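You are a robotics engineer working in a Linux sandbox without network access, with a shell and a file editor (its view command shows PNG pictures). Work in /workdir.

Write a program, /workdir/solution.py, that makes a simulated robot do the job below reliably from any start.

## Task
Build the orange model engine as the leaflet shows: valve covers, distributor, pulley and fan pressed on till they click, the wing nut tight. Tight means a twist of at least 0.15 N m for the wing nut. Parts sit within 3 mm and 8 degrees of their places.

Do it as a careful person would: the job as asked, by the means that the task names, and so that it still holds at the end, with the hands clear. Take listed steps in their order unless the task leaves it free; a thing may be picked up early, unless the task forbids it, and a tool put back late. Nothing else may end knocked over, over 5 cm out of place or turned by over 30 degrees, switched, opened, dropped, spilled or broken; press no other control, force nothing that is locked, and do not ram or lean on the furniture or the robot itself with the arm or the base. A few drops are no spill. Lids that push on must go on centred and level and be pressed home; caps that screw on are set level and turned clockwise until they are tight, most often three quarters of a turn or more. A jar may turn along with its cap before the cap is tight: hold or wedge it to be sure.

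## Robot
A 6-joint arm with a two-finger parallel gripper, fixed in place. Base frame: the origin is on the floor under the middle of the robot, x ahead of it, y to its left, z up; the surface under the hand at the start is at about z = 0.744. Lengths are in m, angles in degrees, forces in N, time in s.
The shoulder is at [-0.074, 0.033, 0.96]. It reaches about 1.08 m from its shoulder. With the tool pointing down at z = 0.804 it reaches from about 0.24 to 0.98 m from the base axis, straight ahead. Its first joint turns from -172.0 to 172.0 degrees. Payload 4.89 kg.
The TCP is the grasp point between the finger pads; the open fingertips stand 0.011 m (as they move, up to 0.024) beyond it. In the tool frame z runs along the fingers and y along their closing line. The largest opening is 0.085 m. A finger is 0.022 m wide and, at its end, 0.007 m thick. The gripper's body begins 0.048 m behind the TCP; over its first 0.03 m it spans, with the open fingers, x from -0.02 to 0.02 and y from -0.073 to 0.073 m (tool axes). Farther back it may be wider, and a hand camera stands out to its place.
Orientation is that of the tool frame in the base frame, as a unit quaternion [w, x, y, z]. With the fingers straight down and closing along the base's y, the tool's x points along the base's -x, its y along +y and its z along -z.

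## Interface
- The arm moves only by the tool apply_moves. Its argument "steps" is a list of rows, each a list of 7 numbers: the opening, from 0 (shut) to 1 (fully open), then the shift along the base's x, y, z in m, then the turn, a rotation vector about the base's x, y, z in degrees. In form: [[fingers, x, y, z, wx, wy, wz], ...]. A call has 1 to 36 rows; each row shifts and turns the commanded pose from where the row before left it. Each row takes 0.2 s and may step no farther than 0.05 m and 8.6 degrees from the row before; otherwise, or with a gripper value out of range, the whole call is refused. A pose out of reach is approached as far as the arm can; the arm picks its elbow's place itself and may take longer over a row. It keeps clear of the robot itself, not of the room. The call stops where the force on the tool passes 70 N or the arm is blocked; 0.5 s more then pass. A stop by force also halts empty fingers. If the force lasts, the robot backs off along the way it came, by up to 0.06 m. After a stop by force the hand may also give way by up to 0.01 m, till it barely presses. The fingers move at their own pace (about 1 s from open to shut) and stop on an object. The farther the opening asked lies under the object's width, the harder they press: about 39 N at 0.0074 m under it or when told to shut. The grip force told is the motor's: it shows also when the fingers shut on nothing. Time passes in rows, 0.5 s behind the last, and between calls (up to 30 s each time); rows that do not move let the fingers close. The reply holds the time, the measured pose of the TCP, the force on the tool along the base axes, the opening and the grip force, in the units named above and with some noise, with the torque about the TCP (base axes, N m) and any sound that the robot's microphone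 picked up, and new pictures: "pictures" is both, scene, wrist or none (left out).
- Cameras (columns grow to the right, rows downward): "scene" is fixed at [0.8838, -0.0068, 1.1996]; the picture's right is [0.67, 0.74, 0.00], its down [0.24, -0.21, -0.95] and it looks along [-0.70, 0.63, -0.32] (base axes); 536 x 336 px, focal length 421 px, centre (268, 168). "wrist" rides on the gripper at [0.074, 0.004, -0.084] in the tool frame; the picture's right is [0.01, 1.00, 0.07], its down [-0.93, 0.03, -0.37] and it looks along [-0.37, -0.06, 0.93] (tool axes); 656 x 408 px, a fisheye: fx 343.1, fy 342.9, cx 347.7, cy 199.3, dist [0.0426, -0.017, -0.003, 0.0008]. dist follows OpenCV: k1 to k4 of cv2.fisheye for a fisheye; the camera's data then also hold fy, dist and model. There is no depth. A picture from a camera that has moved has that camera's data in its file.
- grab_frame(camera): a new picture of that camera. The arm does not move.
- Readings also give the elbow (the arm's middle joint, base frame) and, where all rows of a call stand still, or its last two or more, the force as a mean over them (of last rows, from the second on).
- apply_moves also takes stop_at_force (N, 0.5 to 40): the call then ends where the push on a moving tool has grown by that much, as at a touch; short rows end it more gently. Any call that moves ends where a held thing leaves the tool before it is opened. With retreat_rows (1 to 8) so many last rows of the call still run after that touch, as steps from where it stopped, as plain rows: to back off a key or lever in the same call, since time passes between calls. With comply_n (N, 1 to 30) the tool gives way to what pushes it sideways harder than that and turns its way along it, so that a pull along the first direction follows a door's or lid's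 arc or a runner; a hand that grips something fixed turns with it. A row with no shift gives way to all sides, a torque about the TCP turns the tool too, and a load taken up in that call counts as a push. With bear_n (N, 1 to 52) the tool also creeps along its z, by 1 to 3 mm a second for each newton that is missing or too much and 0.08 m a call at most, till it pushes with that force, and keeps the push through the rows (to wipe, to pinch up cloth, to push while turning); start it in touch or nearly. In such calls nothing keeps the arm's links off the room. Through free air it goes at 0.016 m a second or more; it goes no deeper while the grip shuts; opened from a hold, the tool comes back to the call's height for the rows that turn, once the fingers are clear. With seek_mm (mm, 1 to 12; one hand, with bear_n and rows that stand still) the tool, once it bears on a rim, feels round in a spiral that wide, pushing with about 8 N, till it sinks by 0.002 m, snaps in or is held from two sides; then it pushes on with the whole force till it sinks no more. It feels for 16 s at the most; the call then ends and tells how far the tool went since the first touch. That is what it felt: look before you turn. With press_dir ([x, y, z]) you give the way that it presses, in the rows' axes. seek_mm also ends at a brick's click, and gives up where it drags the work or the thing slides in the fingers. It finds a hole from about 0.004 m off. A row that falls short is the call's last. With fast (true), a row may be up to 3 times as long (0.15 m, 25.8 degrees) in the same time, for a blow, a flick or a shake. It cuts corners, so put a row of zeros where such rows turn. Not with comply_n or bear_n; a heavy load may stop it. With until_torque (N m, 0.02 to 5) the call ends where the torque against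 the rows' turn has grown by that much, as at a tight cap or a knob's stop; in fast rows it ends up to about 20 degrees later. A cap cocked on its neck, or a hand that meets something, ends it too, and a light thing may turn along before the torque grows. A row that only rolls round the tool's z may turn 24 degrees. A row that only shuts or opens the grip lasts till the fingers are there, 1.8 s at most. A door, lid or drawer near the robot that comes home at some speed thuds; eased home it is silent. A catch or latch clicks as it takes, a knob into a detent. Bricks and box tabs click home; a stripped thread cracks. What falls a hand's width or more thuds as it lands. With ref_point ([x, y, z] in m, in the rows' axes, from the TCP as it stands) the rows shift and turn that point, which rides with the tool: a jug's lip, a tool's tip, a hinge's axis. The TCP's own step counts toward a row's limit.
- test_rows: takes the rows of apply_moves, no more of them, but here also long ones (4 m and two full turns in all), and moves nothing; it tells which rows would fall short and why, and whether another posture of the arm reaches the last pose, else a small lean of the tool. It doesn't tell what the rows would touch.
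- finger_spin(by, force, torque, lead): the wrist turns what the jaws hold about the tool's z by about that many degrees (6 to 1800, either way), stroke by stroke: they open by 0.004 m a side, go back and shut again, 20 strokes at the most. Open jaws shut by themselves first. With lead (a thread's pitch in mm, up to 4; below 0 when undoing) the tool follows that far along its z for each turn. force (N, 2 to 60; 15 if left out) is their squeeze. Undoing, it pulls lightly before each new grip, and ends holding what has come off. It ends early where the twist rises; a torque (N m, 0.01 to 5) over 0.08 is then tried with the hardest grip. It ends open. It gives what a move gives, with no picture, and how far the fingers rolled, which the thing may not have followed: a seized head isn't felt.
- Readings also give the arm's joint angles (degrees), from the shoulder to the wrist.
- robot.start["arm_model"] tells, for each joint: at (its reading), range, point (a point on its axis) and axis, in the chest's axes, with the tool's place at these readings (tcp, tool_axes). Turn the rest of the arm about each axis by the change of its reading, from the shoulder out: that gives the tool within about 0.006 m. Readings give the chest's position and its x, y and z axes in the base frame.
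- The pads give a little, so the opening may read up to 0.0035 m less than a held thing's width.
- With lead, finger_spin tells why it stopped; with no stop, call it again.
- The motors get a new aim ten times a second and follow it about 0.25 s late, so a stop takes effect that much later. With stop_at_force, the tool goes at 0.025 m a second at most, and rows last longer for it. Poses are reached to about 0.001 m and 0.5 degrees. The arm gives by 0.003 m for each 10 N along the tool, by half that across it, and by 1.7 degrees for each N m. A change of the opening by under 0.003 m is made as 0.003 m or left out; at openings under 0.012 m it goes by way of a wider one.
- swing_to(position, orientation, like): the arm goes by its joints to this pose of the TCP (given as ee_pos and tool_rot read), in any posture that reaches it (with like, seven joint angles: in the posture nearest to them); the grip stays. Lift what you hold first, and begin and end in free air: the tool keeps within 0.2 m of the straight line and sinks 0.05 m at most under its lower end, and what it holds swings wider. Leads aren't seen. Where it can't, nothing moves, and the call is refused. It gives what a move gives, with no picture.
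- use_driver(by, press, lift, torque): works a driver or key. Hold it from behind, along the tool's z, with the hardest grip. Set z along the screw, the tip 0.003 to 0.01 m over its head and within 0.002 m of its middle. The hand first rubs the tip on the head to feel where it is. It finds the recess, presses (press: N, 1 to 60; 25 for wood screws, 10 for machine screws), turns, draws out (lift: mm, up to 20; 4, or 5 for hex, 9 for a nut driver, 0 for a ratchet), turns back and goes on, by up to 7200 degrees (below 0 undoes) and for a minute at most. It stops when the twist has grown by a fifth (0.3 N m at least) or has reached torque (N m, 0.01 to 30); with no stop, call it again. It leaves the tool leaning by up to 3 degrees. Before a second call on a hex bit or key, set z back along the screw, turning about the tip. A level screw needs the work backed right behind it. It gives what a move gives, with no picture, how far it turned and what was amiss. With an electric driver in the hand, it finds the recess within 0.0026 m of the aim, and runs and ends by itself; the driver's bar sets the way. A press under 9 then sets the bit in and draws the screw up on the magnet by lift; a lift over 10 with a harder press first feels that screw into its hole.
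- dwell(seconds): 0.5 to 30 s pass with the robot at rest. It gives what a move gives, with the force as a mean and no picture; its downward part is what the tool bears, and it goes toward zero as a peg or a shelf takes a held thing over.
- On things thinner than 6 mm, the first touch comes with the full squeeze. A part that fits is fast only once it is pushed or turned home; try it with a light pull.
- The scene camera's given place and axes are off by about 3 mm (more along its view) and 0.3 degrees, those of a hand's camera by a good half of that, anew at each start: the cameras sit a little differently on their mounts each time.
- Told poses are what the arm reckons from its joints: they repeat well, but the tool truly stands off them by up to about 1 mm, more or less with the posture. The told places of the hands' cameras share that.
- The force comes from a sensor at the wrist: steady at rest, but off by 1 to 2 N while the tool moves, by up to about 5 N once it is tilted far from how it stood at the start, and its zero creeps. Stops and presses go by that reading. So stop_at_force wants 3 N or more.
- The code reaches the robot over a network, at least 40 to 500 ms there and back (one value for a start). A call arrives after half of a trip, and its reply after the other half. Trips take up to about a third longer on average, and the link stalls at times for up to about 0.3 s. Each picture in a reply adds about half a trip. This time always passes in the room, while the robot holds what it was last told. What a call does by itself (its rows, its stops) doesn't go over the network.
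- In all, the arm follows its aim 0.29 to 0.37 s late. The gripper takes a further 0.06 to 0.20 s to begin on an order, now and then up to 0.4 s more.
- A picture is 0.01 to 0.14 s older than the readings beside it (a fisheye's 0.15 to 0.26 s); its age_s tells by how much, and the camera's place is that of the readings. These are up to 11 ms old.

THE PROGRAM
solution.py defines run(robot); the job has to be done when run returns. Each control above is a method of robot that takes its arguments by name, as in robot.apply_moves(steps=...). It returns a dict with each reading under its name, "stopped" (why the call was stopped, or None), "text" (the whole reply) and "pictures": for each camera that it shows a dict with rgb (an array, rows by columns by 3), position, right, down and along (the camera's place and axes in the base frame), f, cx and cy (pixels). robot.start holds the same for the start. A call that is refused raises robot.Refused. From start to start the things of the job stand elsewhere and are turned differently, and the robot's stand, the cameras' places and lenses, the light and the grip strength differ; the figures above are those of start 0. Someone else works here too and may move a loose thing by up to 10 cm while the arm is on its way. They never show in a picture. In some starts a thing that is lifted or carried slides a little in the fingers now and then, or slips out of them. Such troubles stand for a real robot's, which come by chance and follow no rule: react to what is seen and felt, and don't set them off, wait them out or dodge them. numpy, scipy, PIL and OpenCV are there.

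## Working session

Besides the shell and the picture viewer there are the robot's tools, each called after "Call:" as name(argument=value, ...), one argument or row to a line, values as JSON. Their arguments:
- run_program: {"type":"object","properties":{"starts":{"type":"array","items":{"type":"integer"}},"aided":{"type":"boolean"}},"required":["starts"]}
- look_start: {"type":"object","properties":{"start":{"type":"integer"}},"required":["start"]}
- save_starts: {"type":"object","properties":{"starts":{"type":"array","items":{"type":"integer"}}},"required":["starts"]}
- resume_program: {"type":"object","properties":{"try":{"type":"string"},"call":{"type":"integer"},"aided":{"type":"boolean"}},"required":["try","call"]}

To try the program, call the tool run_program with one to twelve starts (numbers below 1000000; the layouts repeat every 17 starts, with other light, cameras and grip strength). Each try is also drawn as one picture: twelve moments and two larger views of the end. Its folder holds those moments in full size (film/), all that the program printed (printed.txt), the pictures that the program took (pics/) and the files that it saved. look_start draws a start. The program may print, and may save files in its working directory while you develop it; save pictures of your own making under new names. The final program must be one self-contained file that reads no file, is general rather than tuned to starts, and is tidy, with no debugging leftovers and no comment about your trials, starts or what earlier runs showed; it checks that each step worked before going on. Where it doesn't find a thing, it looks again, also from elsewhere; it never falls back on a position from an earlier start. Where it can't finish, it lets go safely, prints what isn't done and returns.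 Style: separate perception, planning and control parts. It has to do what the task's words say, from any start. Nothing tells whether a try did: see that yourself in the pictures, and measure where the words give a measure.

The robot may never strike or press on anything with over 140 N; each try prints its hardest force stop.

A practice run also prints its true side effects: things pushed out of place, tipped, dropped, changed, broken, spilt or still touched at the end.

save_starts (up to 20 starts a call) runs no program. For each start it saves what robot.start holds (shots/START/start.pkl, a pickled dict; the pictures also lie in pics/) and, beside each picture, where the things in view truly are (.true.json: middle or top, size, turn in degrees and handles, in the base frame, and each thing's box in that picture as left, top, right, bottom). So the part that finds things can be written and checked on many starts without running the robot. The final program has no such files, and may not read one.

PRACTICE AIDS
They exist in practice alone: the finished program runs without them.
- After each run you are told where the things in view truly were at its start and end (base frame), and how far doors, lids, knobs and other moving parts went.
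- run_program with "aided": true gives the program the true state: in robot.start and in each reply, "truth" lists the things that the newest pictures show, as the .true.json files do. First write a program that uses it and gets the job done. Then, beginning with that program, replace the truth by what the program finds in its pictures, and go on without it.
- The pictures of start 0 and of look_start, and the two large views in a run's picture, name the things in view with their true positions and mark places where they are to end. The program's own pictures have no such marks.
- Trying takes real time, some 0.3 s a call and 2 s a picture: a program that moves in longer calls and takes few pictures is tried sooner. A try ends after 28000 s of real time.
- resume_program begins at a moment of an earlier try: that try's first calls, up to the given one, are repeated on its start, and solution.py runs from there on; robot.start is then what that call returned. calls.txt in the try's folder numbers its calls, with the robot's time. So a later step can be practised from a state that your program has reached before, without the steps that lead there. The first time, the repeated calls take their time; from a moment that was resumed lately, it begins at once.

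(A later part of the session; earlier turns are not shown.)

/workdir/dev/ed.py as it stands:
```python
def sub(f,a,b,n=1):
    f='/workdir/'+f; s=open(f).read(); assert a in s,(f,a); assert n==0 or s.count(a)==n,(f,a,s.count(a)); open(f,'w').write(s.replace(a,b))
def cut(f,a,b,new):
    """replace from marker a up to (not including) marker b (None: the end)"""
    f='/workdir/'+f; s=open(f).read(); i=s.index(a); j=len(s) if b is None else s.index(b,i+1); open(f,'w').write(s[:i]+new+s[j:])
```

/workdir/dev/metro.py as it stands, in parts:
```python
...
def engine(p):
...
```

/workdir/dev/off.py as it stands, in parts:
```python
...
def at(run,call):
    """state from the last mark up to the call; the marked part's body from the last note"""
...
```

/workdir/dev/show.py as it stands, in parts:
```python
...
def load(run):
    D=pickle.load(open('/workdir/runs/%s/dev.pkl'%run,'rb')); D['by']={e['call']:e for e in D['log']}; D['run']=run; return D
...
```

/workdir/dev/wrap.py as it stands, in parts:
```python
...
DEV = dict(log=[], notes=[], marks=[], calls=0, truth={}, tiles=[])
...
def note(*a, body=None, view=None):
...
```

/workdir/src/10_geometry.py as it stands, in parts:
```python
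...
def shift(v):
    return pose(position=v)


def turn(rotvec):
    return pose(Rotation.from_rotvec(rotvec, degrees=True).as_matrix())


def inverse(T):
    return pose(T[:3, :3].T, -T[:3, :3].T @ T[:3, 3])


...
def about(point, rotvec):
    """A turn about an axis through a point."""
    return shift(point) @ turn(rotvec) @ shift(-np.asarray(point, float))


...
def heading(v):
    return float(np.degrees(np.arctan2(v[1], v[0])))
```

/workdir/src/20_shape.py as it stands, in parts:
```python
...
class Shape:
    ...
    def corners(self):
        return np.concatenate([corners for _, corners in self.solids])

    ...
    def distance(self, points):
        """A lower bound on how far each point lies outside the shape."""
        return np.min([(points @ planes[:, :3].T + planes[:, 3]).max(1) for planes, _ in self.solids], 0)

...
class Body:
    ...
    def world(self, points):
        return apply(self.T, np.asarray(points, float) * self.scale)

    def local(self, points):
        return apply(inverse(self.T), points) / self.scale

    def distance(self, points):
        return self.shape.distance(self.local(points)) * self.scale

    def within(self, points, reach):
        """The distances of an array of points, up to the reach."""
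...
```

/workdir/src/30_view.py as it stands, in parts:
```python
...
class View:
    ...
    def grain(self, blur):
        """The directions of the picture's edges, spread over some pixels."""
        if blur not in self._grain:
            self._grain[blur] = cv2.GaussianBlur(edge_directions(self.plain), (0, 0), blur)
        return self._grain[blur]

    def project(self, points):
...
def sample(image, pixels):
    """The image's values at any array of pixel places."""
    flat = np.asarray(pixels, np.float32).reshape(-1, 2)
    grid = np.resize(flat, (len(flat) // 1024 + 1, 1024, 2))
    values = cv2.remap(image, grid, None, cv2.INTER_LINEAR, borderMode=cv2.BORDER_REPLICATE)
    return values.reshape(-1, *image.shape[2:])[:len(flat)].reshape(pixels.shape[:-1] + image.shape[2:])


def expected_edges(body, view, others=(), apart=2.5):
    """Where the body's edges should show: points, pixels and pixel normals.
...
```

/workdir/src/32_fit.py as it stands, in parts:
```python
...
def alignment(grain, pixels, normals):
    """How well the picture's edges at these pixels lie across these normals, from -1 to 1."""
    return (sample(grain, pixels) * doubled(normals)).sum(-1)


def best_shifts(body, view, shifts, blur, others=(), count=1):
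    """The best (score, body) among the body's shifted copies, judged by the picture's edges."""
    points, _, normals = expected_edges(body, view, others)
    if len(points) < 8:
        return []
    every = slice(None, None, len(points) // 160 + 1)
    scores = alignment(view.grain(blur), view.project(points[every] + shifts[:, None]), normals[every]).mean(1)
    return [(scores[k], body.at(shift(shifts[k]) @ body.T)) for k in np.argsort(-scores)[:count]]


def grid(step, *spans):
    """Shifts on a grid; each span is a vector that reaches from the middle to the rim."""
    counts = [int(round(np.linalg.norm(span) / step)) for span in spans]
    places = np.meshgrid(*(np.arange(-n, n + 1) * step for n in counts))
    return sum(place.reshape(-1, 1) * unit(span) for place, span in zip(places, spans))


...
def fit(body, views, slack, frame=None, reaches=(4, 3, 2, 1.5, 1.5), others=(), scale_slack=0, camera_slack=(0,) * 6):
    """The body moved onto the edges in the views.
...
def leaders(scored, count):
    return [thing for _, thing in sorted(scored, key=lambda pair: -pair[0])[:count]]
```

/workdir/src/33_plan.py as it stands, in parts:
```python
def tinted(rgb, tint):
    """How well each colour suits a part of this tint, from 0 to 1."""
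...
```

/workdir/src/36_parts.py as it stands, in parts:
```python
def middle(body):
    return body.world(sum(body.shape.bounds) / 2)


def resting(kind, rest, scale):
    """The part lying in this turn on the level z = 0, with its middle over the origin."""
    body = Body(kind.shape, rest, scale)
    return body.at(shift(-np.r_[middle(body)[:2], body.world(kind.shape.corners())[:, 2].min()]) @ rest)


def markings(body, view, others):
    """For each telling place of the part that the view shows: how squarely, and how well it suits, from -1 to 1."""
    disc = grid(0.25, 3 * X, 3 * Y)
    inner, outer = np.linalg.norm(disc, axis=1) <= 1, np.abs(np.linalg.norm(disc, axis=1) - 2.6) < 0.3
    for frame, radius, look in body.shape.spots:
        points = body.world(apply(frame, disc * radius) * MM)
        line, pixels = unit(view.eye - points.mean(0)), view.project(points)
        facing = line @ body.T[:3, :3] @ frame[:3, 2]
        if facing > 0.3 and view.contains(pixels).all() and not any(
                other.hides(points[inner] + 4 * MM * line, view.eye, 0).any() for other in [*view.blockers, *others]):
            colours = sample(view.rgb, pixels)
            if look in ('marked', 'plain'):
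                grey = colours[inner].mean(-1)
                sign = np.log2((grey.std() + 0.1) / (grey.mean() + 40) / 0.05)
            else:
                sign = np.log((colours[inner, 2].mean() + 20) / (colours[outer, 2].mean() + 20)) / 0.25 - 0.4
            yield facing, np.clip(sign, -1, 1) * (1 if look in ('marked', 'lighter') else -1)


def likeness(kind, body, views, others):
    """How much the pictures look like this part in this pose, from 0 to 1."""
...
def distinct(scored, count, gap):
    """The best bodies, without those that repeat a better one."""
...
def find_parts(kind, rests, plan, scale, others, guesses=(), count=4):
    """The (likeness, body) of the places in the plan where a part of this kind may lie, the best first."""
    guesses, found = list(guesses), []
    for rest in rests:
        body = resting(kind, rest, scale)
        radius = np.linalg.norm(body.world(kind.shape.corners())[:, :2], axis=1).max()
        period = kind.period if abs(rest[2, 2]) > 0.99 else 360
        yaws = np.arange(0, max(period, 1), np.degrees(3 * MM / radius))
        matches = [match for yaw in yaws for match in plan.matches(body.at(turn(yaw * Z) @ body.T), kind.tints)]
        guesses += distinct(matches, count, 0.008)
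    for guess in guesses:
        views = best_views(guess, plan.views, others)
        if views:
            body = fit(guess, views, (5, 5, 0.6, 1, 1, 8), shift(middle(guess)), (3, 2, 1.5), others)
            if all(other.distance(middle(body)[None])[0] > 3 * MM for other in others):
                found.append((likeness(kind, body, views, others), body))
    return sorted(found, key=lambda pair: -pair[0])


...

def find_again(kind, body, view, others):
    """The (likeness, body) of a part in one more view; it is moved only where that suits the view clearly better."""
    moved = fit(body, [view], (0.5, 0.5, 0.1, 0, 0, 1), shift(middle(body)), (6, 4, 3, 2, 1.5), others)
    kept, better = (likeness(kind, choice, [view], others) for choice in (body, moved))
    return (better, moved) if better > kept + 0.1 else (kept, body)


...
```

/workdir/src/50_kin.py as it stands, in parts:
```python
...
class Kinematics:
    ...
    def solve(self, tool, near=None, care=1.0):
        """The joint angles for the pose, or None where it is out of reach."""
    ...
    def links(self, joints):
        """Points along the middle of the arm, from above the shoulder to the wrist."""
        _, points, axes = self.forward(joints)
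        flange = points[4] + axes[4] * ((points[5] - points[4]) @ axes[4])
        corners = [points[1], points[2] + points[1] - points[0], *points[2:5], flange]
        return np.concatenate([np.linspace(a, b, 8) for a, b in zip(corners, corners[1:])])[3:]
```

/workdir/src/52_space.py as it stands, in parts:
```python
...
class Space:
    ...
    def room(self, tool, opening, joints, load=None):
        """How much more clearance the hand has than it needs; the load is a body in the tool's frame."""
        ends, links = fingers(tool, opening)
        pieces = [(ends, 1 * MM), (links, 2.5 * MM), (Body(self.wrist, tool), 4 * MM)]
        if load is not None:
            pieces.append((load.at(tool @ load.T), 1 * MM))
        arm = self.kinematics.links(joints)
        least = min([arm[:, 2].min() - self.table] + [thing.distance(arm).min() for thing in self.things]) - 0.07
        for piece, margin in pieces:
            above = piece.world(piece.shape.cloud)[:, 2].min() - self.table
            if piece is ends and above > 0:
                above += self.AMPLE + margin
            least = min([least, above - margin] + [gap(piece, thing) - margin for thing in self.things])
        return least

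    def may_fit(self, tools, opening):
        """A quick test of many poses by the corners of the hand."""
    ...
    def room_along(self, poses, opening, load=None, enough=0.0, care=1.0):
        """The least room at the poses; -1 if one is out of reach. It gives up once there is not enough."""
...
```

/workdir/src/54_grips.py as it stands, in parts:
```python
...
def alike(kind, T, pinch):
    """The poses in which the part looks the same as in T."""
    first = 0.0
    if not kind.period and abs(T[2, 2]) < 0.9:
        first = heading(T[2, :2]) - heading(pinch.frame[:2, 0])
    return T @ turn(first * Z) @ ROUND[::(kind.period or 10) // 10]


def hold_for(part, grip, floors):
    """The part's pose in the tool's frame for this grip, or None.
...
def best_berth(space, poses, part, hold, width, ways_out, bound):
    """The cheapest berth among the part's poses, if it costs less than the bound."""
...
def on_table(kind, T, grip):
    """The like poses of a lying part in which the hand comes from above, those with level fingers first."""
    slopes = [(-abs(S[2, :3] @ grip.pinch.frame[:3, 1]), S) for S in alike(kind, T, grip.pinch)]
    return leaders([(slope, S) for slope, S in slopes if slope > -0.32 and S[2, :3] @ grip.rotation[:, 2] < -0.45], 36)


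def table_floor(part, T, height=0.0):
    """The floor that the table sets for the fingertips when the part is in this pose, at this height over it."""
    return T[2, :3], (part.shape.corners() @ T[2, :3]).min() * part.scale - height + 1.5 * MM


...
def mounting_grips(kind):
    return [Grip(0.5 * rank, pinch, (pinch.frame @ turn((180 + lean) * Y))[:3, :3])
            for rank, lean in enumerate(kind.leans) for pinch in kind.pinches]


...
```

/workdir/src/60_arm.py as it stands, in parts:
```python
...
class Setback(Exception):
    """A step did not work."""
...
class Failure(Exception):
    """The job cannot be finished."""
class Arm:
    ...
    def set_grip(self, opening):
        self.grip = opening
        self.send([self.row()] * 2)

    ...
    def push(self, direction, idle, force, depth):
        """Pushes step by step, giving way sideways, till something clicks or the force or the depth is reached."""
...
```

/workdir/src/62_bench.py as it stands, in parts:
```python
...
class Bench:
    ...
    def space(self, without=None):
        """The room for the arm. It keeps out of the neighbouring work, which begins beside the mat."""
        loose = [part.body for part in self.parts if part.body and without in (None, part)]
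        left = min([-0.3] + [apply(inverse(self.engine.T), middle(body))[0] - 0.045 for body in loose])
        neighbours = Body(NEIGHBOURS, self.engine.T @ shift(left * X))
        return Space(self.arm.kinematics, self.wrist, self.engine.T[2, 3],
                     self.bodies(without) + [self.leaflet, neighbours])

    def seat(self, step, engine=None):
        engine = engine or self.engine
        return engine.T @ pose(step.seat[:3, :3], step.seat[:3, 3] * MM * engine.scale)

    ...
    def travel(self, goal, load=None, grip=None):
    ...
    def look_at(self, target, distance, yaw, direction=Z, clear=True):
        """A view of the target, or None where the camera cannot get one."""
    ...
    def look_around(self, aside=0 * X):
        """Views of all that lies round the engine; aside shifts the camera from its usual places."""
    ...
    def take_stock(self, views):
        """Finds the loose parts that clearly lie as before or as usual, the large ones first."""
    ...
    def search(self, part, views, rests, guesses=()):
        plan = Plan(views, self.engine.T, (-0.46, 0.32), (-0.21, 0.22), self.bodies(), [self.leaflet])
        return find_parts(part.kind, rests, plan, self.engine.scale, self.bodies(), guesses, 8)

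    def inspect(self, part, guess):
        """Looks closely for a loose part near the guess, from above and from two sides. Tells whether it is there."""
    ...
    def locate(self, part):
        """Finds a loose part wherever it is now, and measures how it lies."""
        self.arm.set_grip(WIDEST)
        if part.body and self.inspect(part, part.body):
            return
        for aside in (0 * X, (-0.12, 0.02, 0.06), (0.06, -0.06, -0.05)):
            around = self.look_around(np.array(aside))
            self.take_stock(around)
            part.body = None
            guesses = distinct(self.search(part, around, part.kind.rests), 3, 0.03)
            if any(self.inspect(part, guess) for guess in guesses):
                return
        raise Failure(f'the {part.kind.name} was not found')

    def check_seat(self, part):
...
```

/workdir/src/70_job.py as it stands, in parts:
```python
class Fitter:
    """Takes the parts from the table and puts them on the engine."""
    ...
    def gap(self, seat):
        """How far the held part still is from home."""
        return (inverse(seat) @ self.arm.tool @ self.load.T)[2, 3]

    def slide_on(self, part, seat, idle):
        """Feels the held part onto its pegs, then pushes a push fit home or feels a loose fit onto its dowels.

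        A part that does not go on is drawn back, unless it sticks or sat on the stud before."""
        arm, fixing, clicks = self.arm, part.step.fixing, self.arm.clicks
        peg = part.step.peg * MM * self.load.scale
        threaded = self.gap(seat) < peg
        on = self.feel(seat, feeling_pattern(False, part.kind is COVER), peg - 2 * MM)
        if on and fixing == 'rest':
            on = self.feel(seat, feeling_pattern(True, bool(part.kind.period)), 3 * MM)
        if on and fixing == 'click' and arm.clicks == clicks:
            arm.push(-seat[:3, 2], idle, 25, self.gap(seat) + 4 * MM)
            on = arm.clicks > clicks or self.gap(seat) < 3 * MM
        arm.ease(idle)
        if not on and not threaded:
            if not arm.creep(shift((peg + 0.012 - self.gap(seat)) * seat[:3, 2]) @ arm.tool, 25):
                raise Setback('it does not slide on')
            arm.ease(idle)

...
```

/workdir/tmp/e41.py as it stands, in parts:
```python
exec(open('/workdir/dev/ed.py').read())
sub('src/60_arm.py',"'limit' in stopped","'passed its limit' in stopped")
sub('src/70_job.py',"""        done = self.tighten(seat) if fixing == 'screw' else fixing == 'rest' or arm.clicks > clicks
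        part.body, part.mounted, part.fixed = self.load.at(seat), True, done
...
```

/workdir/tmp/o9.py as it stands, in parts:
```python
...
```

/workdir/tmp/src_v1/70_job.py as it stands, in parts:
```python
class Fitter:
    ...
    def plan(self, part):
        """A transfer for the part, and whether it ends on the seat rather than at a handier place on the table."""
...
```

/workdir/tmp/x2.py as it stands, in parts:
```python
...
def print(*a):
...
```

```bash
cd /workdir && cat > tmp/e42.py <<'E'
exec(open('/workdir/dev/ed.py').read())
sub('src/70_job.py',"arm.push(-seat[:3, 2], idle, 25, self.gap(seat) + 4 * MM)","arm.push(-seat[:3, 2], idle, 46, self.gap(seat) + 4 * MM)")
sub('src/52_space.py',"""        least = min([arm[:, 2].min() - self.table] + [thing.distance(arm).min() for thing in self.things]) - 0.07
""","""        lowest = arm[np.linalg.norm(arm[:, :2], axis=1) > 0.3, 2].min(initial=np.inf)
        least = min([lowest - self.table] + [thing.distance(arm).min() for thing in self.things]) - 0.07
""")
cut('src/32_fit.py','def best_shifts(','def grid(','''def shift_scores(body, view, shifts, blur, others=(), most=160):
    """How well the picture's edges suit each of the body's shifted copies; None if the body is not in view."""
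    points, _, normals = expected_edges(body, view, others)
    if len(points) < 8:
        return None
    every = slice(None, None, len(points) // most + 1)
    return alignment(view.grain(blur), view.project(points[every] + shifts[:, None]), normals[every]).mean(1)


def best_shifts(body, view, shifts, blur, others=(), count=1):
    """The best (score, body) among the body's shifted copies."""
    scores = shift_scores(body, view, shifts, blur, others)
    best = () if scores is None else np.argsort(-scores)[:count]
    return [(scores[k], body.at(shift(shifts[k]) @ body.T)) for k in best]


''')
sub('src/36_parts.py',"""        radius = np.linalg.norm(body.world(kind.shape.corners())[:, :2], axis=1).max()
        period = kind.period if abs(rest[2, 2]) > 0.99 else 360
        yaws = np.arange(0, max(period, 1), np.degrees(3 * MM / radius))
        matches = [match for yaw in yaws for match in plan.matches(body.at(turn(yaw * Z) @ body.T), kind.tints)]
""","""        matches = [match for body in swivelled(kind, rest, scale, 3 * MM) for match in plan.matches(body, kind.tints)]
""")
sub('src/36_parts.py',"""        body = resting(kind, rest, scale)
        matches""","""        matches""")
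sub('src/36_parts.py',"""def markings(body""",'''def swivelled(kind, rest, scale, step):
    """The resting part turned every way about the upright, in steps that move its rim so far."""
    body = resting(kind, rest, scale)
    radius = np.linalg.norm(body.world(kind.shape.corners())[:, :2], axis=1).max()
    period = kind.period if abs(rest[2, 2]) > 0.99 else 360
    return [body.at(turn(yaw * Z) @ body.T) for yaw in np.arange(0, max(period, 1), np.degrees(step / radius))]


def markings(body''')
sub('src/36_parts.py',"""def find_again(""",'''def perches(kind, engine, things):
    """The ways in which a part may settle on the engine and the things on it, each as a body and its shifts."""
    cell, half, rim = 2.5 * MM, 32, 24
    places, columns = (engine.T[:3, 3] + grid(cell, n * cell * X, n * cell * Y) for n in (half, half + rim))
    relief = np.zeros(len(columns))
    for level, thing in itertools.product(np.arange(0, 0.19, cell / 2), things):
        relief[thing.within(columns + level * Z, cell) < 0] = level
    windows = np.lib.stride_tricks.sliding_window_view(relief.reshape(2 * (half + rim) + 1, -1), (2 * half + 1,) * 2)
    tilts = [0 * X] + [tilt * (engine.T @ turn(a * Z))[:3, 0] for tilt in (13, 26, 39) for a in range(0, 360, 45)]
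    cloud = kind.shape.cloud[::len(kind.shape.cloud) // 200]

    def heights(body):
        points = body.world(cloud)
        column, row = np.round(points[:, :2] / cell).astype(int).T + rim
        return (windows[row, column] - points[:, 2, None, None]).max(0).ravel()

    for lying in (body for rest in kind.rests for body in swivelled(kind, rest, engine.scale, 5 * MM)):
        bodies = [lying.at(about(middle(lying), tilt) @ lying.T) for tilt in tilts]
        levels = np.array([heights(body) for body in bodies])
        for body, level, settled in zip(bodies, levels, (levels == levels.min(0)) & (levels > 0.05)):
            if settled.any():
                shifts = places[settled] + level[settled, None] * Z
                yield body.at(shift(shifts.mean(0)) @ body.T), shifts - shifts.mean(0)


def find_perched(kind, views, engine, others):
    """The (likeness, body) of the ways in which a part may lie on top of the engine."""
    scored = []
    for body, shifts in perches(kind, engine, others):
        scores = np.zeros(len(shifts))
        inner = [(tint, body.world([corners.mean(0) for _, corners in body.shape.solids[pieces]]) + shifts[:, None])
                 for tint, pieces in kind.tints]
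        for view in views:
            edges = shift_scores(body, view, shifts, 2.0, most=60)
            if edges is not None:
                suits = np.hstack([tinted(sample(view.plain, view.project(points)), tint) for tint, points in inner])
                scores += edges * (0.4 + 0.6 * suits.mean(1))
        scored.append((scores.max(), body.at(shift(shifts[scores.argmax()]) @ body.T)))
    fitted = [fit(guess, views, (3, 3, 3, 10, 10, 10), shift(middle(guess)), (5, 4, 3, 2, 1.5), others)
              for guess in leaders(scored, 8) + distinct(scored, 12, 5 * MM)]
    return [(likeness(kind, body, views, others), body) for body in fitted]


def find_again(''')
sub('src/62_bench.py',"""        for aside in (0 * X, (-0.12, 0.02, 0.06), (0.06, -0.06, -0.05)):
            around = self.look_around(np.array(aside))
            self.take_stock(around)
            part.body = None
            guesses = distinct(self.search(part, around, part.kind.rests), 3, 0.03)
            if any(self.inspect(part, guess) for guess in guesses):
                return
        raise Failure(f'the {part.kind.name} was not found')
""","""        if not any(self.inspect(part, guess) for guess in self.whereabouts(part)):
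            raise Failure(f'the {part.kind.name} was not found')

    def whereabouts(self, part):
        \"\"\"Looks from more and more places where a lost part may lie, on the table or on the engine.\"\"\"
        for aside in np.array([0 * X, (-0.12, 0.02, 0.06), (0.06, -0.06, -0.05)]):
            around = self.look_around(aside)
            self.take_stock(around)
            part.body = None
            yield from distinct(self.search(part, around, part.kind.rests), 3, 0.03)
            top = self.engine.world(0.125 * Z)
            sides = [(self.engine.T @ turn(a * Z))[:3, 1] for a in (60, 150, 210, 300)]
            views = [self.look_at(top, 0.19, heading(-side), Z + 0.5 * side + 2 * aside, False) for side in sides]
            found = find_perched(part.kind, [view for view in views if view], self.engine, self.bodies())
            for view in filter(None, views): note('perched', part.kind.name, sorted([round(s, 2) for s, _ in found])[::-4], body=leaders(found, 1)[0], view=view)  #DEV
            yield from distinct([pair for pair in found if pair[0] > 0.3], 2, 0.01)
""")
E
python tmp/e42.py
cat > tmp/x_drop.py <<'E'

_line_up=Fitter.line_up; _dropped=set()
def _drop(self, part, transfer):
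    if part in _dropped: return _line_up(self, part, transfer)
    _dropped.add(part); arm,bench=self.arm,self.bench
    rng=np.random.default_rng(int(abs(bench.engine.T[0,3])*1e7)+len(_dropped))
    T=transfer.target.part.copy(); s=bench.engine.scale
    r=rng.uniform(0.012,0.028); a=rng.uniform(0,6.3); place=bench.engine.world((r*np.cos(a),0.008+r*np.sin(a),0))
    T[:2,3]+=(place-middle(self.load.at(T)))[:2]; T[2,3]=bench.engine.T[2,3]+0.11
    for _ in range(40):
        T[2,3]+=0.004
        if bench.space().room_along([T@inverse(self.load.T)],arm.opening,self.load)>0.008 and bench.space().room_along([T@inverse(self.load.T)],min(WIDEST,arm.opening+.012))>0.004: break
    else: return _line_up(self, part, transfer)
    bench.travel(T@inverse(self.load.T), self.load)
    arm.set_grip(min(WIDEST,arm.opening+0.012)); note('DROP',part.kind.name)
    raise Setback('test drop')
Fitter.line_up=_drop
E
python dev/build.py extra tmp/x_drop.py; python tmp/o9.py 115 | head -4
```

```text
2315 lines
115 [(0.23965463042259216, array([ 0.05, -0.8 ,  0.74])), (0.20009011030197144, array([ 0.16, -0.62,  0.74]))]
[ 0.04 -0.76  1.07] [-100.16   48.19   29.01   66.64   94.08  -12.16] [-100.16   48.19   29.01   66.64   94.08  -12.16]
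18
[-0.19 -0.75  1.16] [-118.     49.86   15.31   64.57   90.32 -112.4 ] 0.09254006179417462
```

Call:
run_program(
  starts=[115,116,121,122],
  aided=true,
)

```text
start 115: the program ran to its end; ended at 1586 s after 682 calls; force stops 0; side effects: none; picture: runs/040_start115/film.png
truly, at the start (base frame, m): intake manifold middle [0.072, -0.663, 0.752], turned 95.0 degrees; carburetor middle [0.048, -0.735, 0.752], turned 55.0 degrees; round air cleaner middle [0.097, -0.789, 0.75], turned -36.0 degrees; distributor middle [0.249, -0.515, 0.751], turned 161.0 degrees; finned valve cover middle [0.144, -0.467, 0.75], turned -48.0 degrees; finned valve cover middle [0.165, -0.739, 0.75], turned -134.0 degrees; crank pulley middle [0.299, -0.658, 0.749], turned -90.0 degrees; cooling fan middle [0.331, -0.546, 0.754], turned 22.0 degrees; wing nut middle [0.235, -0.436, 0.749], turned 92.0 degrees
truly, at the end (base frame, m): intake manifold middle [0.228, -0.624, 0.848], turned -134.0 degrees; carburetor middle [0.048, -0.735, 0.752], turned 55.0 degrees; round air cleaner middle [0.097, -0.789, 0.75], turned -36.0 degrees; distributor middle [0.054, -0.621, 0.751], turned 59.0 degrees; finned valve cover middle [0.144, -0.467, 0.75], turned -48.0 degrees; finned valve cover middle [0.165, -0.739, 0.75], turned -134.0 degrees; crank pulley middle [0.304, -0.447, 0.749], turned -140.0 degrees; cooling fan middle [0.331, -0.546, 0.754], turned 22.0 degrees; wing nut middle [0.235, -0.436, 0.749], turned 92.0 degrees; model engine leaflet middle [0.391, -0.781, 0.873], turned -134.0 degrees
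truly, parts that move: flat teal box right side turns from 90 (shut) to 0 (open) degrees: 0 at the start, 0 to 0 on the way, 0 at the end; flat teal box right front ear turns from 90 (shut) to 0 (open) degrees: -0 at the start, -0 to -0 on the way, -0 at the end; flat teal box right back ear turns from 90 (shut) to 0 (open) degrees: 0 at the start, 0 to 0 on the way, 0 at the end; flat teal box right lid wing turns from 90 (shut) to 0 (open) degrees: 0 at the start, 0 to 0 on the way, 0 at the end
intake manifold: test drop
Stopped: the distributor does not go on.
Not done: distributor, valve cover, valve cover, pulley, fan, carburetor, air cleaner, wing nut
calls 682 real 1657s cpu 224s

start 116: the program ran to its end; ended at 808 s after 300 calls; force stops 0; side effects: none; picture: runs/040_start116/film.png
truly, at the start (base frame, m): intake manifold middle [0.092, 0.475, 0.754], turned 59.0 degrees; carburetor middle [-0.047, 0.575, 0.755], turned -11.0 degrees; round air cleaner middle [0.426, 0.655, 0.752], turned -83.0 degrees; distributor middle [0.369, 0.49, 0.753], turned -66.0 degrees; finned valve cover middle [0.086, 0.674, 0.752], turned 157.0 degrees; finned valve cover middle [0.354, 0.601, 0.752], turned -177.0 degrees; crank pulley middle [0.07, 0.565, 0.751], turned -54.0 degrees; cooling fan middle [0.447, 0.559, 0.756], turned 57.0 degrees; wing nut middle [0.299, 0.494, 0.751], turned 38.0 degrees; boxed car middle [-0.221, 0.618, 0.76], turned 142.0 degrees; flat teal box right front ear middle [-0.289, 0.493, 0.744], turned to -0.0 degrees (shut 90.0, open 0.0); flat teal box right side middle [-0.294, 0.586, 0.744], turned to 0.0 degrees (shut 90.0, open 0.0)
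truly, at the end (base frame, m): intake manifold middle [0.197, 0.614, 0.85], turned 4.0 degrees; carburetor middle [-0.047, 0.575, 0.755], turned -11.0 degrees; round air cleaner middle [0.426, 0.655, 0.752], turned -83.0 degrees; distributor middle [0.201, 0.633, 0.871], turned -95.0 degrees; finned valve cover middle [0.086, 0.674, 0.752], turned 157.0 degrees; finned valve cover middle [0.355, 0.601, 0.752], turned -177.0 degrees; crank pulley middle [0.07, 0.565, 0.751], turned -54.0 degrees; cooling fan middle [0.447, 0.559, 0.756], turned 57.0 degrees; wing nut middle [0.299, 0.494, 0.751], turned 38.0 degrees; model engine leaflet middle [0.182, 0.84, 0.876], turned 4.0 degrees
truly, parts that move: flat teal box right front ear turns from 90 (shut) to 0 (open) degrees: -0 at the start, -0 to -0 on the way, -0 at the end; flat teal box right side turns from 90 (shut) to 0 (open) degrees: 0 at the start, 0 to 0 on the way, 0 at the end; flat teal box right back ear turns from 90 (shut) to 0 (open) degrees: 0 at the start, 0 to 0 on the way, 0 at the end; flat teal box right lid wing turns from 90 (shut) to 0 (open) degrees: 0 at the start, 0 to 0 on the way, 0 at the end; flat teal box front wall turns from 90 (shut) to 0 (open) degrees: -0 at the start, -0 to -0 on the way, -0 at the end; flat teal box back wall turns from 90 (shut) to 0 (open) degrees: -0 at the start, -0 to -0 on the way, -0 at the end; flat teal box wall top turns from 90 (shut) to 0 (open) degrees: -0 at the start, -0 to -0 on the way, -0 at the end; flat teal box lid turns from 90 (shut) to 0 (open) degrees: -0 at the start, -0 to -0 on the way, -0 at the end
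intake manifold: it slipped out of the fingers
distributor: test drop
Stopped: the distributor was not found.
Not done: distributor, valve cover, valve cover, pulley, fan, carburetor, air cleaner, wing nut
calls 300 real 938s cpu 234s

start 121: the program ran to its end; ended at 2650 s after 947 calls; force stops 0; side effects: v8 fan on the floor; picture: runs/040_start121/film.png
truly, at the start (base frame, m): intake manifold middle [0.409, 0.457, 0.756], turned -133.0 degrees; carburetor middle [0.785, 0.36, 0.756], turned 171.0 degrees; round air cleaner middle [0.39, 0.666, 0.753], turned -56.0 degrees; distributor middle [0.719, 0.252, 0.754], turned -57.0 degrees; finned valve cover middle [0.441, 0.56, 0.753], turned -93.0 degrees; finned valve cover middle [0.762, 0.436, 0.753], turned -54.0 degrees; crank pulley middle [0.847, 0.426, 0.752], turned -141.0 degrees; cooling fan middle [0.576, 0.339, 0.758], turned 44.0 degrees; wing nut middle [0.711, 0.547, 0.752], turned 164.0 degrees
truly, at the end (base frame, m): intake manifold middle [0.628, 0.487, 0.868], turned -37.0 degrees; carburetor middle [0.789, 0.363, 0.756], turned 177.0 degrees; round air cleaner middle [0.39, 0.666, 0.753], turned -56.0 degrees; distributor middle [0.594, 0.444, 0.875], turned -131.0 degrees; finned valve cover middle [0.661, 0.451, 0.859], turned -37.0 degrees; finned valve cover middle [0.583, 0.51, 0.859], turned 142.0 degrees; crank pulley middle [0.58, 0.426, 0.805], turned 143.0 degrees; cooling fan middle [-0.14, 0.334, 0.017], turned -154.0 degrees; wing nut middle [0.685, 0.332, 0.752], turned 120.0 degrees; model engine leaflet middle [0.764, 0.667, 0.876], turned -37.0 degrees
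truly, parts that move: flat teal box right side turns from 90 (shut) to 0 (open) degrees: 0 at the start, 0 to 0 on the way, 0 at the end; flat teal box right front ear turns from 90 (shut) to 0 (open) degrees: -0 at the start, -0 to -0 on the way, -0 at the end; flat teal box right back ear turns from 90 (shut) to 0 (open) degrees: 0 at the start, 0 to 0 on the way, 0 at the end; flat teal box right lid wing turns from 90 (shut) to 0 (open) degrees: 0 at the start, 0 to 0 on the way, 0 at the end; flat teal box inner wall turns from 90 (shut) to 0 (open) degrees: 0 at the start, 0 to 0 on the way, 0 at the end; flat teal box front wall turns from 90 (shut) to 0 (open) degrees: -0 at the start, -0 to -0 on the way, -0 at the end; flat teal box wall top turns from 90 (shut) to 0 (open) degrees: -0 at the start, -0 to -0 on the way, -0 at the end; flat teal box back wall turns from 90 (shut) to 0 (open) degrees: -0 at the start, -0 to -0 on the way, -0 at the end
intake manifold: test drop
valve cover: test drop
valve cover: test drop
pulley: test drop
fan: test drop
fan: the fingers did not get hold of it
fan: the fingers did not get hold of it
fan: it slipped out of the fingers
Stopped: the fan was not found.
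Not done: fan, carburetor, air cleaner, wing nut
calls 947 real 3185s cpu 1028s

start 122: the program ran to its end; ended at 2229 s after 940 calls; force stops 0; side effects: none; picture: runs/040_start122/film.png
truly, at the start (base frame, m): intake manifold middle [0.397, 0.47, 0.747], turned 145.0 degrees; carburetor middle [0.509, 0.437, 0.747], turned 60.0 degrees; round air cleaner middle [0.527, 0.585, 0.745], turned -15.0 degrees; distributor middle [0.302, 0.425, 0.746], turned 38.0 degrees; finned valve cover middle [0.018, 0.54, 0.744], turned 72.0 degrees; finned valve cover middle [0.418, 0.583, 0.744], turned -81.0 degrees; crank pulley middle [0.423, 0.387, 0.744], turned -93.0 degrees; cooling fan middle [0.189, 0.447, 0.749], turned 1.0 degrees; wing nut middle [0.161, 0.605, 0.744], turned -47.0 degrees; model engine leaflet middle [0.332, 0.801, 0.868], turned -11.0 degrees
truly, at the end (base frame, m): intake manifold middle [0.289, 0.578, 0.845], turned -11.0 degrees; carburetor middle [0.289, 0.578, 0.861], turned -9.0 degrees; round air cleaner middle [0.383, 0.695, 0.763], turned -60.0 degrees; distributor middle [0.28, 0.531, 0.852], turned -171.0 degrees; finned valve cover middle [0.329, 0.563, 0.837], turned 169.0 degrees; finned valve cover middle [0.245, 0.579, 0.837], turned -11.0 degrees; crank pulley middle [0.276, 0.511, 0.79], turned 169.0 degrees; cooling fan middle [0.273, 0.497, 0.82], turned -11.0 degrees; wing nut middle [0.147, 0.599, 0.744], turned -97.0 degrees; model engine leaflet middle [0.332, 0.801, 0.868], turned -11.0 degrees
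truly, parts that move: flat teal box right side turns from 90 (shut) to 0 (open) degrees: 0 at the start, 0 to 0 on the way, 0 at the end; flat teal box right front ear turns from 90 (shut) to 0 (open) degrees: -0 at the start, -0 to -0 on the way, -0 at the end; flat teal box right back ear turns from 90 (shut) to 0 (open) degrees: 0 at the start, 0 to 0 on the way, 0 at the end; flat teal box right lid wing turns from 90 (shut) to 0 (open) degrees: 0 at the start, 0 to 0 on the way, 0 at the end; flat teal box front wall turns from 90 (shut) to 0 (open) degrees: -0 at the start, -0 to -0 on the way, -0 at the end; flat teal box wall top turns from 90 (shut) to 0 (open) degrees: -0 at the start, -0 to -0 on the way, -0 at the end; flat teal box inner wall turns from 90 (shut) to 0 (open) degrees: 0 at the start, 0 to 0 on the way, 0 at the end; flat teal box back wall turns from 90 (shut) to 0 (open) degrees: -0 at the start, -0 to -0 on the way, -0 at the end
intake manifold: test drop
valve cover: test drop
valve cover: test drop
pulley: test drop
fan: test drop
carburetor: test drop
air cleaner: test drop
Stopped: the air cleaner was not found.
Not done: air cleaner, wing nut
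calls 940 real 3121s cpu 1181s
```

```bash
cd /workdir && cut -c1-150 runs/040_start115/notes.txt | grep -v "MARK\|stock" | sed -n '1,50p'
```

```text
29 inspect pulley 1 [(0.87, 0), (0.74, 180)] err[-0.6 -0.4  0.1]
35 inspect pulley 3 [(0.67, 0), (0.51, 180)] err[-0.6 -0.4 -0.2]
35 aside pulley 0.8
39 pregrasp pulley 0.56 [0. 0. 0.] err[-0.6 -0.4 -0.2]
41 grip False [-0.7  0.1  0.7] 27.7 27.7 38.5 [ 0.04 -0.93  0.66]
43 load pulley [0.67, 0.73, 0.82] [-0.1 -0.2  0.7] [-0.  -0.2  0. ] err[-0.3 -0.1 -0.1]
47 laid [-0.3  0.3 -1.2]
53 inspect intake manifold 1 [(0.93, 0), (0.48, 180)] err[-0.6  0.2  0.1]
59 inspect intake manifold 3 [(0.72, 1), (0.26, 92)] err[-0.8  0.1 -0.3]
59 plan mount 1.9 lean 1 0 tilt 0
63 pregrasp intake manifold 0.84 [ 0.4 -0.1 -0. ] err[-0.5 -0.  -0.3]
65 grip False [-0.5  0.4 -0.2] 31.4 31.2 37.7 [ 0.24 -0.1   0.33]
67 load manifold [0.8, 0.8, 0.8] [-1.1 -0.2  0.4] [-0.1 -0.3  0. ] err[-0.2  0.  -0.5]
71 DROP intake manifold
74 SETBACK intake manifold test drop
78 inspect intake manifold 1 [(0.45, 89), (0.43, 164)] err[-13.7  -0.5   6.3] TILT0
84 inspect intake manifold 3 [(0.76, 1), (0.31, 178)] err[ 0.1 -0.4 -0.7]
84 plan mount 2.3 lean 1 0 tilt 0
88 pregrasp intake manifold 0.76 [0. 0. 0.] err[ 0.1 -0.4 -0.7]
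90 grip False [ 0.  -0.7 -0.4] 31.4 31.2 37.8 [-0.22 -0.02 -0.15]
92 load manifold [0.79, 0.8, 0.8] [ 0.5 -0.2 -0.1] [ 0.1 -0.4 -0.1] err[-0.8 -0.2 -0.3]
95 load manifold [0.68, 0.72, 0.7] [-0.1 -0.1  0.1] [-0.  -0.2  0. ] err[-0.7  0.4 -0.5]
95 engine 0.75 [-0.1 -0.1 -0.2] [0.02 0.03 0.05]
99 peck [ 0.1  0.8 -0.3] [ 0.35 -0.08  0.6 ] True None
100 load manifold [0.73, 0.73, 0.73] [ 0.2 -0.  -0.3] [ 0.1 -0.2  0.2] err[-0.4  0.1 -0.3]
103 seated intake manifold True 0.91 [-0.3  0.4 -0.3] [ -0.6   0.4 179.8] err[-0.5  0.5 -0.3]
107 inspect distributor 1 [(0.63, 87), (0.33, 180)] err[-1.   0.4  0.4]
113 inspect distributor 3 [(0.53, 87), (0.23, 88)] err[-1.   0.4 -0.3]
113 plan lay 2.2 lean 34 33 tilt 87
117 pregrasp distributor 0.59 [0. 0. 0.] err[-1.   0.4 -0.3]
119 grip False [-0.4 -0.3  0.5] 15.7 14.4 37.8 [-0.95  1.78  1.04]
121 load distributor [0.63, 0.63, 0.63] [0.5 1.2 0. ] [-0.3 -0.   0.2] err[-0.1  0.4  0.8]
125 laid [0.5 0.  0.1]
131 inspect distributor 1 [(0.59, 87), (0.36, 0)] err[-0.4  0.8  0.3]
137 inspect distributor 3 [(0.61, 86), (0.2, 86)] err[-0.2  0.8  0.1]
137 plan lay 0.6 lean 2 3 tilt 87
142 pregrasp distributor 0.71 [-0.2 -0.5 -0. ] err[-0.3  0.2  0.1]
144 grip False [ 0.4 -0.2 -0.7] 17.5 17.1 37.5 [-0.59  0.01  0.02]
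146 load distributor [0.58, 0.61, 0.61] [ 0.5 -0.1 -0. ] [-0.   0.1 -0. ] err[-0.2 -0.4  0.4]
150 laid [0.1 0.5 0. ]
156 inspect distributor 1 [(0.45, 87), (0.31, 0)] err[0.1 0.6 0.3]
162 inspect distributor 3 [(0.52, 86), (0.22, 92)] err[0.2 0.9 0.1]
162 plan lay 0.4 lean 2 3 tilt 87
166 pregrasp distributor 0.52 [0. 0. 0.] err[0.2 0.9 0.1]
168 grip False [ 0.2 -1.  -0.7] 17.5 17.1 37.5 [-0.23  0.12  0.19]
170 load distributor [0.54, 0.54, 0.36] [0.5 0.8 0. ] [ 0.  -0.1  0.2] err[0.3 0.3 0.5]
174 laid [-0.   0.2 -0.1]
180 inspect distributor 1 [(0.54, 87), (0.4, 0)] err[ 0.1  0.1 -0. ]
186 inspect distributor 3 [(0.55, 87), (0.23, 88)] err[-0.2  0.6  0.1]
186 plan lay 0.4 lean 3 3 tilt 87
```

```bash
cd /workdir && cat tmp/sweep.py; cat > tmp/o11.py <<'E'
exec(open('/workdir/dev/off.py').read())
import os
seen={}
for r in sorted(glob.glob('/workdir/runs/0[2-4]*')):
    if not os.path.exists(r+'/dev.pkl'): continue
    try: D=pickle.load(open(r+'/dev.pkl','rb')); _,_,T,s=D['marks'][0]['engine']
    except Exception: continue
    n=int(r.split('start')[1]); seen[n]=(np.hypot(*T[:2,3]),heading(T[:3,3]),heading(T[:3,1]),s)
for n in sorted(seen,key=lambda n:(n%17,n)): print(n%17,n,'r %.2f h %.0f y %.0f s %.2f'%seen[n],end=' | ')
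E
python tmp/o11.py
```

```text
exec(open('/workdir/dev/off.py').read()); VERBOSE=False
f,b,arm,part=at('027_start47',306)
E0=b.engine; L0=inverse(E0.T)@b.leaflet.T
def test(h,r,rel,sc,z,steps=range(9)):
    E=Body(ENGINE,shift(r*turn(h*Z)[:3,0]+z*Z)@turn((h+rel-90)*Z),sc); b.engine=E; b.leaflet=Body(LEAFLET,E.T@L0)
    for p in b.parts: p.body=None; p.mounted=False
    out=[]
    for i,p in enumerate(b.parts):
        seat=b.seat(p.step)
        if i in steps:
            res='NONE'
            for spot in ((0.15,-0.08,0),(-0.15,-0.08,0)):
                ly=resting(p.kind,p.kind.rests[0],sc); pl=apply(E.T,spot)
                p.body=ly.at(shift(pl)@turn((heading(pl)+(180 if i==1 else 0))*Z)@ly.T)
                t=plan_mounting(b.space(p),p.step,p.body,seat)
                if t:
                    load=p.body.at(t.hold); p.body=None
                    goal=t.target.part@shift(((p.step.peg+5)*MM*sc+0.01)*Z)@inverse(t.hold)
                    w=next(b.space().ways(shift(t.source.away)@t.source.tool,goal,t.width,load),None)
                    res='%d/%.1f%s'%(np.sign(t.hold[0,2])*angle_between(t.hold[:3,2],-Z),t.target.cost,'' if w else 'NOWAY'); break
            out.append(p.kind.name.split()[-1][:3]+':'+res)
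        p.body=Body(p.kind.shape,seat,sc); p.mounted=True
        if i in steps and p.step.fixing=='click':
            t=plan_pressing(b.space(p),p.body); out[-1]+=' NOPRESS' if t is None else ' p%d'%round(angle_between(t[:3,2],-seat[:3,2]))
    print(h,r,rel,sc,' '.join(out),flush=True)
exec(sys.argv[1])
1 35 r 0.72 h 36 y 55 s 0.99 | 2 36 r 0.78 h 38 y 53 s 1.08 | 2 121 r 0.79 h 38 y 53 s 1.08 | 3 3 r 0.64 h 63 y 79 s 0.95 | 3 122 r 0.64 h 63 y 79 s 0.95 | 4 55 r 0.81 h -6 y 14 s 1.07 | 4 106 r 0.81 h -6 y 14 s 1.07 | 5 39 r 0.68 h 34 y 48 s 1.03 | 6 6 r 0.79 h 59 y 83 s 1.05 | 8 42 r 0.67 h 76 y 101 s 0.95 | 9 9 r 0.70 h 27 y 39 s 1.03 | 10 10 r 0.81 h 57 y 77 s 0.96 | 10 44 r 0.81 h 57 y 77 s 0.96 | 10 112 r 0.81 h 57 y 77 s 0.96 | 11 45 r 0.67 h 40 y 54 s 1.06 | 13 30 r 0.66 h -70 y -44 s 0.92 | 13 47 r 0.66 h -70 y -44 s 0.92 | 13 115 r 0.66 h -70 y -44 s 0.92 | 14 14 r 0.64 h 72 y 94 s 0.93 | 14 116 r 0.64 h 72 y 94 s 0.92 | 15 15 r 0.79 h 32 y 51 s 1.01 | 16 50 r 0.80 h 28 y 52 s 0.97 | 
```

```bash
cd /workdir && grep -h "plan" runs/028_start47/notes.txt runs/026_start30/notes.txt | head -16 | tr '\n' ';'; cat > tmp/o12.py <<'E'
exec(open('/workdir/dev/off.py').read()); VERBOSE=False
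f,b,arm,part=at('040_start115',137)
sp=b.space(part); seat=b.seat(part.step); kind=part.kind
print(b.engine.local(middle(part.body)), inverse(b.engine.T)@b.leaflet.T)
for grip in mounting_grips(kind):
    src=on_table(kind,part.body.T,grip); width=grip.pinch.width*MM*part.body.scale
    targets=[T for T in alike(kind, seat, grip.pinch) if T[2, :3] @ grip.rotation[:, 2] < 0.05]
    hold=hold_for(part.body,grip,[table_floor(part.body,src[0]),(Z,kind.bare*MM*part.body.scale)]) if src and targets else None
    if hold is None: print(grip.cost,len(src),len(targets),'nohold'); continue
    s=best_berth(sp,src,part.body,hold,width,from_table,np.inf)
    t=best_berth(sp,targets,part.body,hold,width,lambda T,tool:([-0.04 * tool[:3, 2], 0.04 * T[:3, 2]], [share * .015 * T[:3, 2] for share in (0.5, 1)]),np.inf)
    fits=sp.may_fit(np.array(targets)@inverse(hold),width+5*MM)
    print(grip.cost,s and round(s.cost,1),t and round(t.cost,1),fits.sum(),sum(arm.kinematics.solve(T@inverse(hold)) is not None for T in np.array(targets)[fits]))
    if not s:
        tool=src[0]@inverse(hold); q=arm.kinematics.solve(tool,care=0); print('  src',q,q is not None and STAND.distance(arm.kinematics.links(q)).min(), sp.may_fit(tool[None],width+5*MM))
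E
python tmp/o12.py
```

```text
59 plan mount 1.9 lean 0 0 tilt 0;89 plan lay 2.2 lean 34 33 tilt 87;114 plan mount 2.2 lean 27 60 tilt 0;164 plan lay 1.7 lean 48 45 tilt 87;188 plan mount 2.4 lean 26 60 tilt 0;228 plan mount 2.7 lean 2 40 tilt 40;267 plan mount 4.1 lean 0 40 tilt 40;307 plan mount 3.7 lean 55 40 tilt 90;363 plan lay 0.7 lean 14 0 tilt 0;387 plan mount 3.7 lean 55 40 tilt 90;424 plan lay 0.0 lean 0 0 tilt 0;448 plan mount 3.7 lean 55 45 tilt 90;487 plan mount 0.4 lean 0 0 tilt 0;507 plan mount 0.4 lean 0 0 tilt 0;538 plan mount 0.1 lean 1 0 tilt 0;567 plan mount 2.3 lean 0 0 tilt 0;[ 0.13 -0.13  0.01] [[ 1.    0.    0.    0.21]
 [ 0.    1.   -0.    0.14]
 [ 0.   -0.    1.    0.  ]
 [ 0.    0.    0.    1.  ]]
0.0 None 2.2 16 7
  src [-106.43   34.99  123.04  183.54   83.13  -14.06] 0.07909380470199394 [ True]
0.5 None None 14 5
  src [-105.21   33.12  117.11  166.11   85.98  -13.84] 0.07878411967519086 [ True]
1.0 None 1.1 16 8
  src [-108.43   42.26  128.8   211.07   78.46  166.59] 0.09107800957576595 [ True]
1.5 None 1.8 16 8
  src [-106.44   34.98  123.03  183.53   83.13  165.93] 0.07905026614587547 [ True]
2.0 0.0 None 5 0
2.5 None None 7 0
  src [-104.63   33.2   113.39  157.63   87.3   166.45] 0.0811939893886344 [ True]
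3.0 None 0.5 14 9
  src [-109.82   49.7   130.07  229.56   75.26  167.86] 0.06868899066040646 [ True]
```

```bash
cd /workdir && f() { awk -v s="$2" '$0~s{p=1} p' runs/$1/notes.txt | grep -v "MARK\|stock\| load \|peck\|engine\|laid\|push" | uniq | cut -c1-130; }; f 040_start116 "DROP distr" | head -24; echo; f 040_start121 "DROP intake" | grep "DROP\|perched\|plan\|SETB\|grip\|pregr" | head -70
```

```text
98 DROP distributor
101 SETBACK distributor test drop
105 inspect distributor 1 [(0.21, 87), (0.21, 0)] err[ -56.   105.3 -118.2] TILT0
111 inspect distributor 3 [(0.13, 94), (0.08, 180)] err[ -56.3  104.7 -120.5] TILT0
137 inspect distributor 1 [(0.3, 87), (0.19, 1)] err[-395.7  -34.7 -118.3] TILT0
143 inspect distributor 3 [(0.15, 1), (0.15, 87)] err[-392.2  -30.8 -111. ]
146 inspect distributor 1 [(0.3, 87), (0.22, 0)] err[-393.6  -37.3 -118.4] TILT0
152 inspect distributor 3 [(0.21, 85), (0.2, 5)] err[-396.1  -35.5 -121.7] TILT0
156 inspect distributor 1 [(0.21, 87), (0.16, 87)] err[-397.5  -35.1 -118.3] TILT0
162 inspect distributor 3 [(0.22, 2), (0.13, 179)] err[-392.1  -30.5 -110.8]
175 perched distributor [0.23, 0.2, 0.17, 0.14, 0.11] err[-4.3 -1.3 -0.1] TILT0
200 inspect distributor 1 [(0.24, 87), (0.22, 87)] err[-284.3 -322.8 -118.3] TILT0
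206 inspect distributor 3 [(0.11, 180), (0.1, 87)] err[-344.2 -385.9 -107.8] TILT0
209 inspect distributor 1 [(0.25, 87), (0.2, 87)] err[-277.4 -328.9 -118.3] TILT0
215 inspect distributor 3 [(0.13, 118), (0.11, 87)] err[-326.5 -384.  -121.9] TILT0
218 inspect distributor 1 [(0.34, 87), (0.28, 87)] err[-408.   -26.5 -118.3] TILT0
224 inspect distributor 3 [(0.17, 4), (0.13, 87)] err[-400.   -40.7 -111.4]
236 perched distributor [0.19, 0.18, 0.14, 0.12, 0.1] err[-9.4 -0.3 -1.3] TILT0
261 inspect distributor 1 [(0.26, 87), (0.15, 0)] err[-396.   -34.5 -118.4] TILT0
267 inspect distributor 3 [(0.16, 1), (0.15, 87)] err[-391.9  -30.5 -110.8]
270 inspect distributor 1 [(0.31, 87), (0.15, 0)] err[-395.5  -34.8 -118.4] TILT0
276 inspect distributor 3 [(0.18, 87), (0.15, 1)] err[-395.3  -35.1 -121.3] TILT0
279 inspect distributor 1 [(0.26, 87), (0.21, 87)] err[-396.   -34.5 -118.3] TILT0
285 inspect distributor 3 [(0.16, 86), (0.16, 1)] err[-395.8  -35.  -122. ] TILT0

71 DROP intake manifold
74 SETBACK intake manifold test drop
116 plan lay 2.2 lean 35 60 tilt 90
120 pregrasp intake manifold 0.5 [0. 0. 0.] err[-0.3 -0.1  0. ]
122 grip False [-0.1  0.5  0.1] 36.7 36.6 42.5 [-1.69  1.36  1.28]
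141 plan mount 5.3 lean 61 30 tilt 0
145 pregrasp intake manifold 0.67 [ 0.5  0.3 -0. ] err[0.1 1.  0.8]
147 grip False [0.2 0.2 0.1] 36.7 36.6 43.9 [-1.64 -0.49  0.78]
172 plan mount 1.7 lean 27 60 tilt 0
176 pregrasp distributor 0.61 [ 0.4 -0.2  0. ] err[ 0.3  0.  -0.1]
178 grip False [ 0.7  0.2 -0.4] 20.5 20.4 44.0 [-0.29  1.19  0.36]
210 plan mount 3.9 lean 15 42 tilt 40
214 pregrasp valve cover 0.72 [-0.4 -0.   0. ] err[-0.9  0.1 -0.4]
216 grip False [0.6 0.6 0.6] 28.1 28.1 43.6 [0.17 0.15 0.43]
221 DROP valve cover
224 SETBACK valve cover test drop
259 plan mount 2.2 lean 1 40 tilt 40
263 pregrasp valve cover 0.63 [0. 0. 0.] err[-0.9  0.   0.2]
265 grip False [-0.1  0.1 -0.5] 28.1 28.1 43.8 [-0.34  0.56  0.32]
293 plan mount 2.4 lean 0 40 tilt 40
297 pregrasp valve cover 0.57 [ 0.5  0.1 -0. ] err[ 0.3 -0.4 -0.2]
299 grip False [-0.2  0.2 -0.1] 28.1 28.1 43.7 [-0.23  0.45  0.52]
305 DROP valve cover
308 SETBACK valve cover test drop
380 perched valve cover [0.3, 0.25, 0.23, 0.22, 0.18] err[ 1.3 -1.1 -3.7] TILT1
436 perched valve cover [0.42, 0.37, 0.25, 0.23, 0.18] err[ 0.  -1.  -0.8]
445 plan lay 1.1 lean 6 6 tilt 0
450 pregrasp valve cover 0.47 [ 0.1  0.4 -0. ] err[-0.3 -0.4 -0.9]
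452 grip False [ 0.3 -0.6 -0. ] 28.1 27.4 44.2 [-0.3   0.75  0.6 ]
471 plan mount 2.3 lean 0 40 tilt 40
475 pregrasp valve cover 0.64 [0. 0. 0.] err[-0.5 -0.2 -0.1]
477 grip False [ 0.1  0.  -0.4] 28.1 28.1 43.9 [-0.67  0.12  0.72]
509 plan mount 2.1 lean 45 45 tilt 90
514 pregrasp pulley 0.62 [ 0.3 -0.5  0. ] err[ 0.1 -0.1 -0.6]
516 grip False [-0.1 -0.2 -0.1] 32.4 32.6 43.5 [-2.75  0.48  1.82]
522 DROP pulley
525 SETBACK pulley test drop
538 plan lay 2.3 lean 19 19 tilt 180
542 pregrasp pulley 0.39 [0. 0. 0.]
544 grip False [-0.2 -0.1  0.4] 32.4 31.4 44.1 [-0.1   0.01  0.32]
562 plan lay 1.2 lean 47 42 tilt 90
566 pregrasp pulley 0.32 [-0.8 -1.3 -0.1] err[-1.6 -1.2  0.2]
568 grip False [-0.4  0.2 -0.5] 32.4 31.4 43.6 [-2.73  0.63  1.82]
586 plan mount 1.9 lean 44 45 tilt 90
590 pregrasp pulley 0.54 [-0.9  0.2 -0. ] err[-1.4  0.4 -0.4]
592 grip False [0.2 0.1 0.5] 32.4 31.8 44.1 [-2.61  0.97  1.69]
626 plan mount 1.4 lean 45 52 tilt 90
630 pregrasp fan 0.79 [0.6 0.2 0. ] err[0.1 0.7 0.4]
632 grip False [0.5 0.1 0.7] 19.4 19.2 43.7 [ 0.23 -1.03 -0.44]
637 DROP fan
640 SETBACK fan test drop
693 perched fan [0.5, 0.37, 0.27, 0.16, 0.12] err[-0.8  0.3 -0.7]
702 plan lay 4.2 lean 13 62 tilt 38
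706 pregrasp fan 0.35 [0. 0. 0.] err[-0.9  0.3 -0.7]
707 grip True [ 0.4  0.2 20.8] 19.4 35.5 0.0 [-1.   0.3  0. ]
709 SETBACK fan the fingers did not get hold of it
741 plan lay 5.4 lean 20 56 tilt 38
745 pregrasp fan 0.57 [ 0.3 -0.5  0. ] err[-0.2 -0.7 -0.7]
746 grip True [ 0.1  1.  18.8] 19.4 35.5 0.0 [-1.4  0.6 -0.3]
748 SETBACK fan the fingers did not get hold of it
780 plan lay 3.0 lean 21 23 tilt 72
784 pregrasp fan 0.48 [0. 0. 0.] err[-0.7  0.1 -0.6]
786 grip False [0.9 0.2 0.8] 19.4 17.8 43.8 [-1.37  0.89  2.1 ]
793 SETBACK fan it slipped out of the fingers
846 perched fan [0.15, 0.13, 0.12, 0.12, 0.1] err[786.6 133.6 870.3] TILT180
896 perched fan [0.18, 0.15, 0.13, 0.13, 0.11] err[726.6 155.9 866.9] TILT180
945 perched fan [0.17, 0.13, 0.12, 0.12, 0.12] err[744.9 147.7 869.2] TILT180
```

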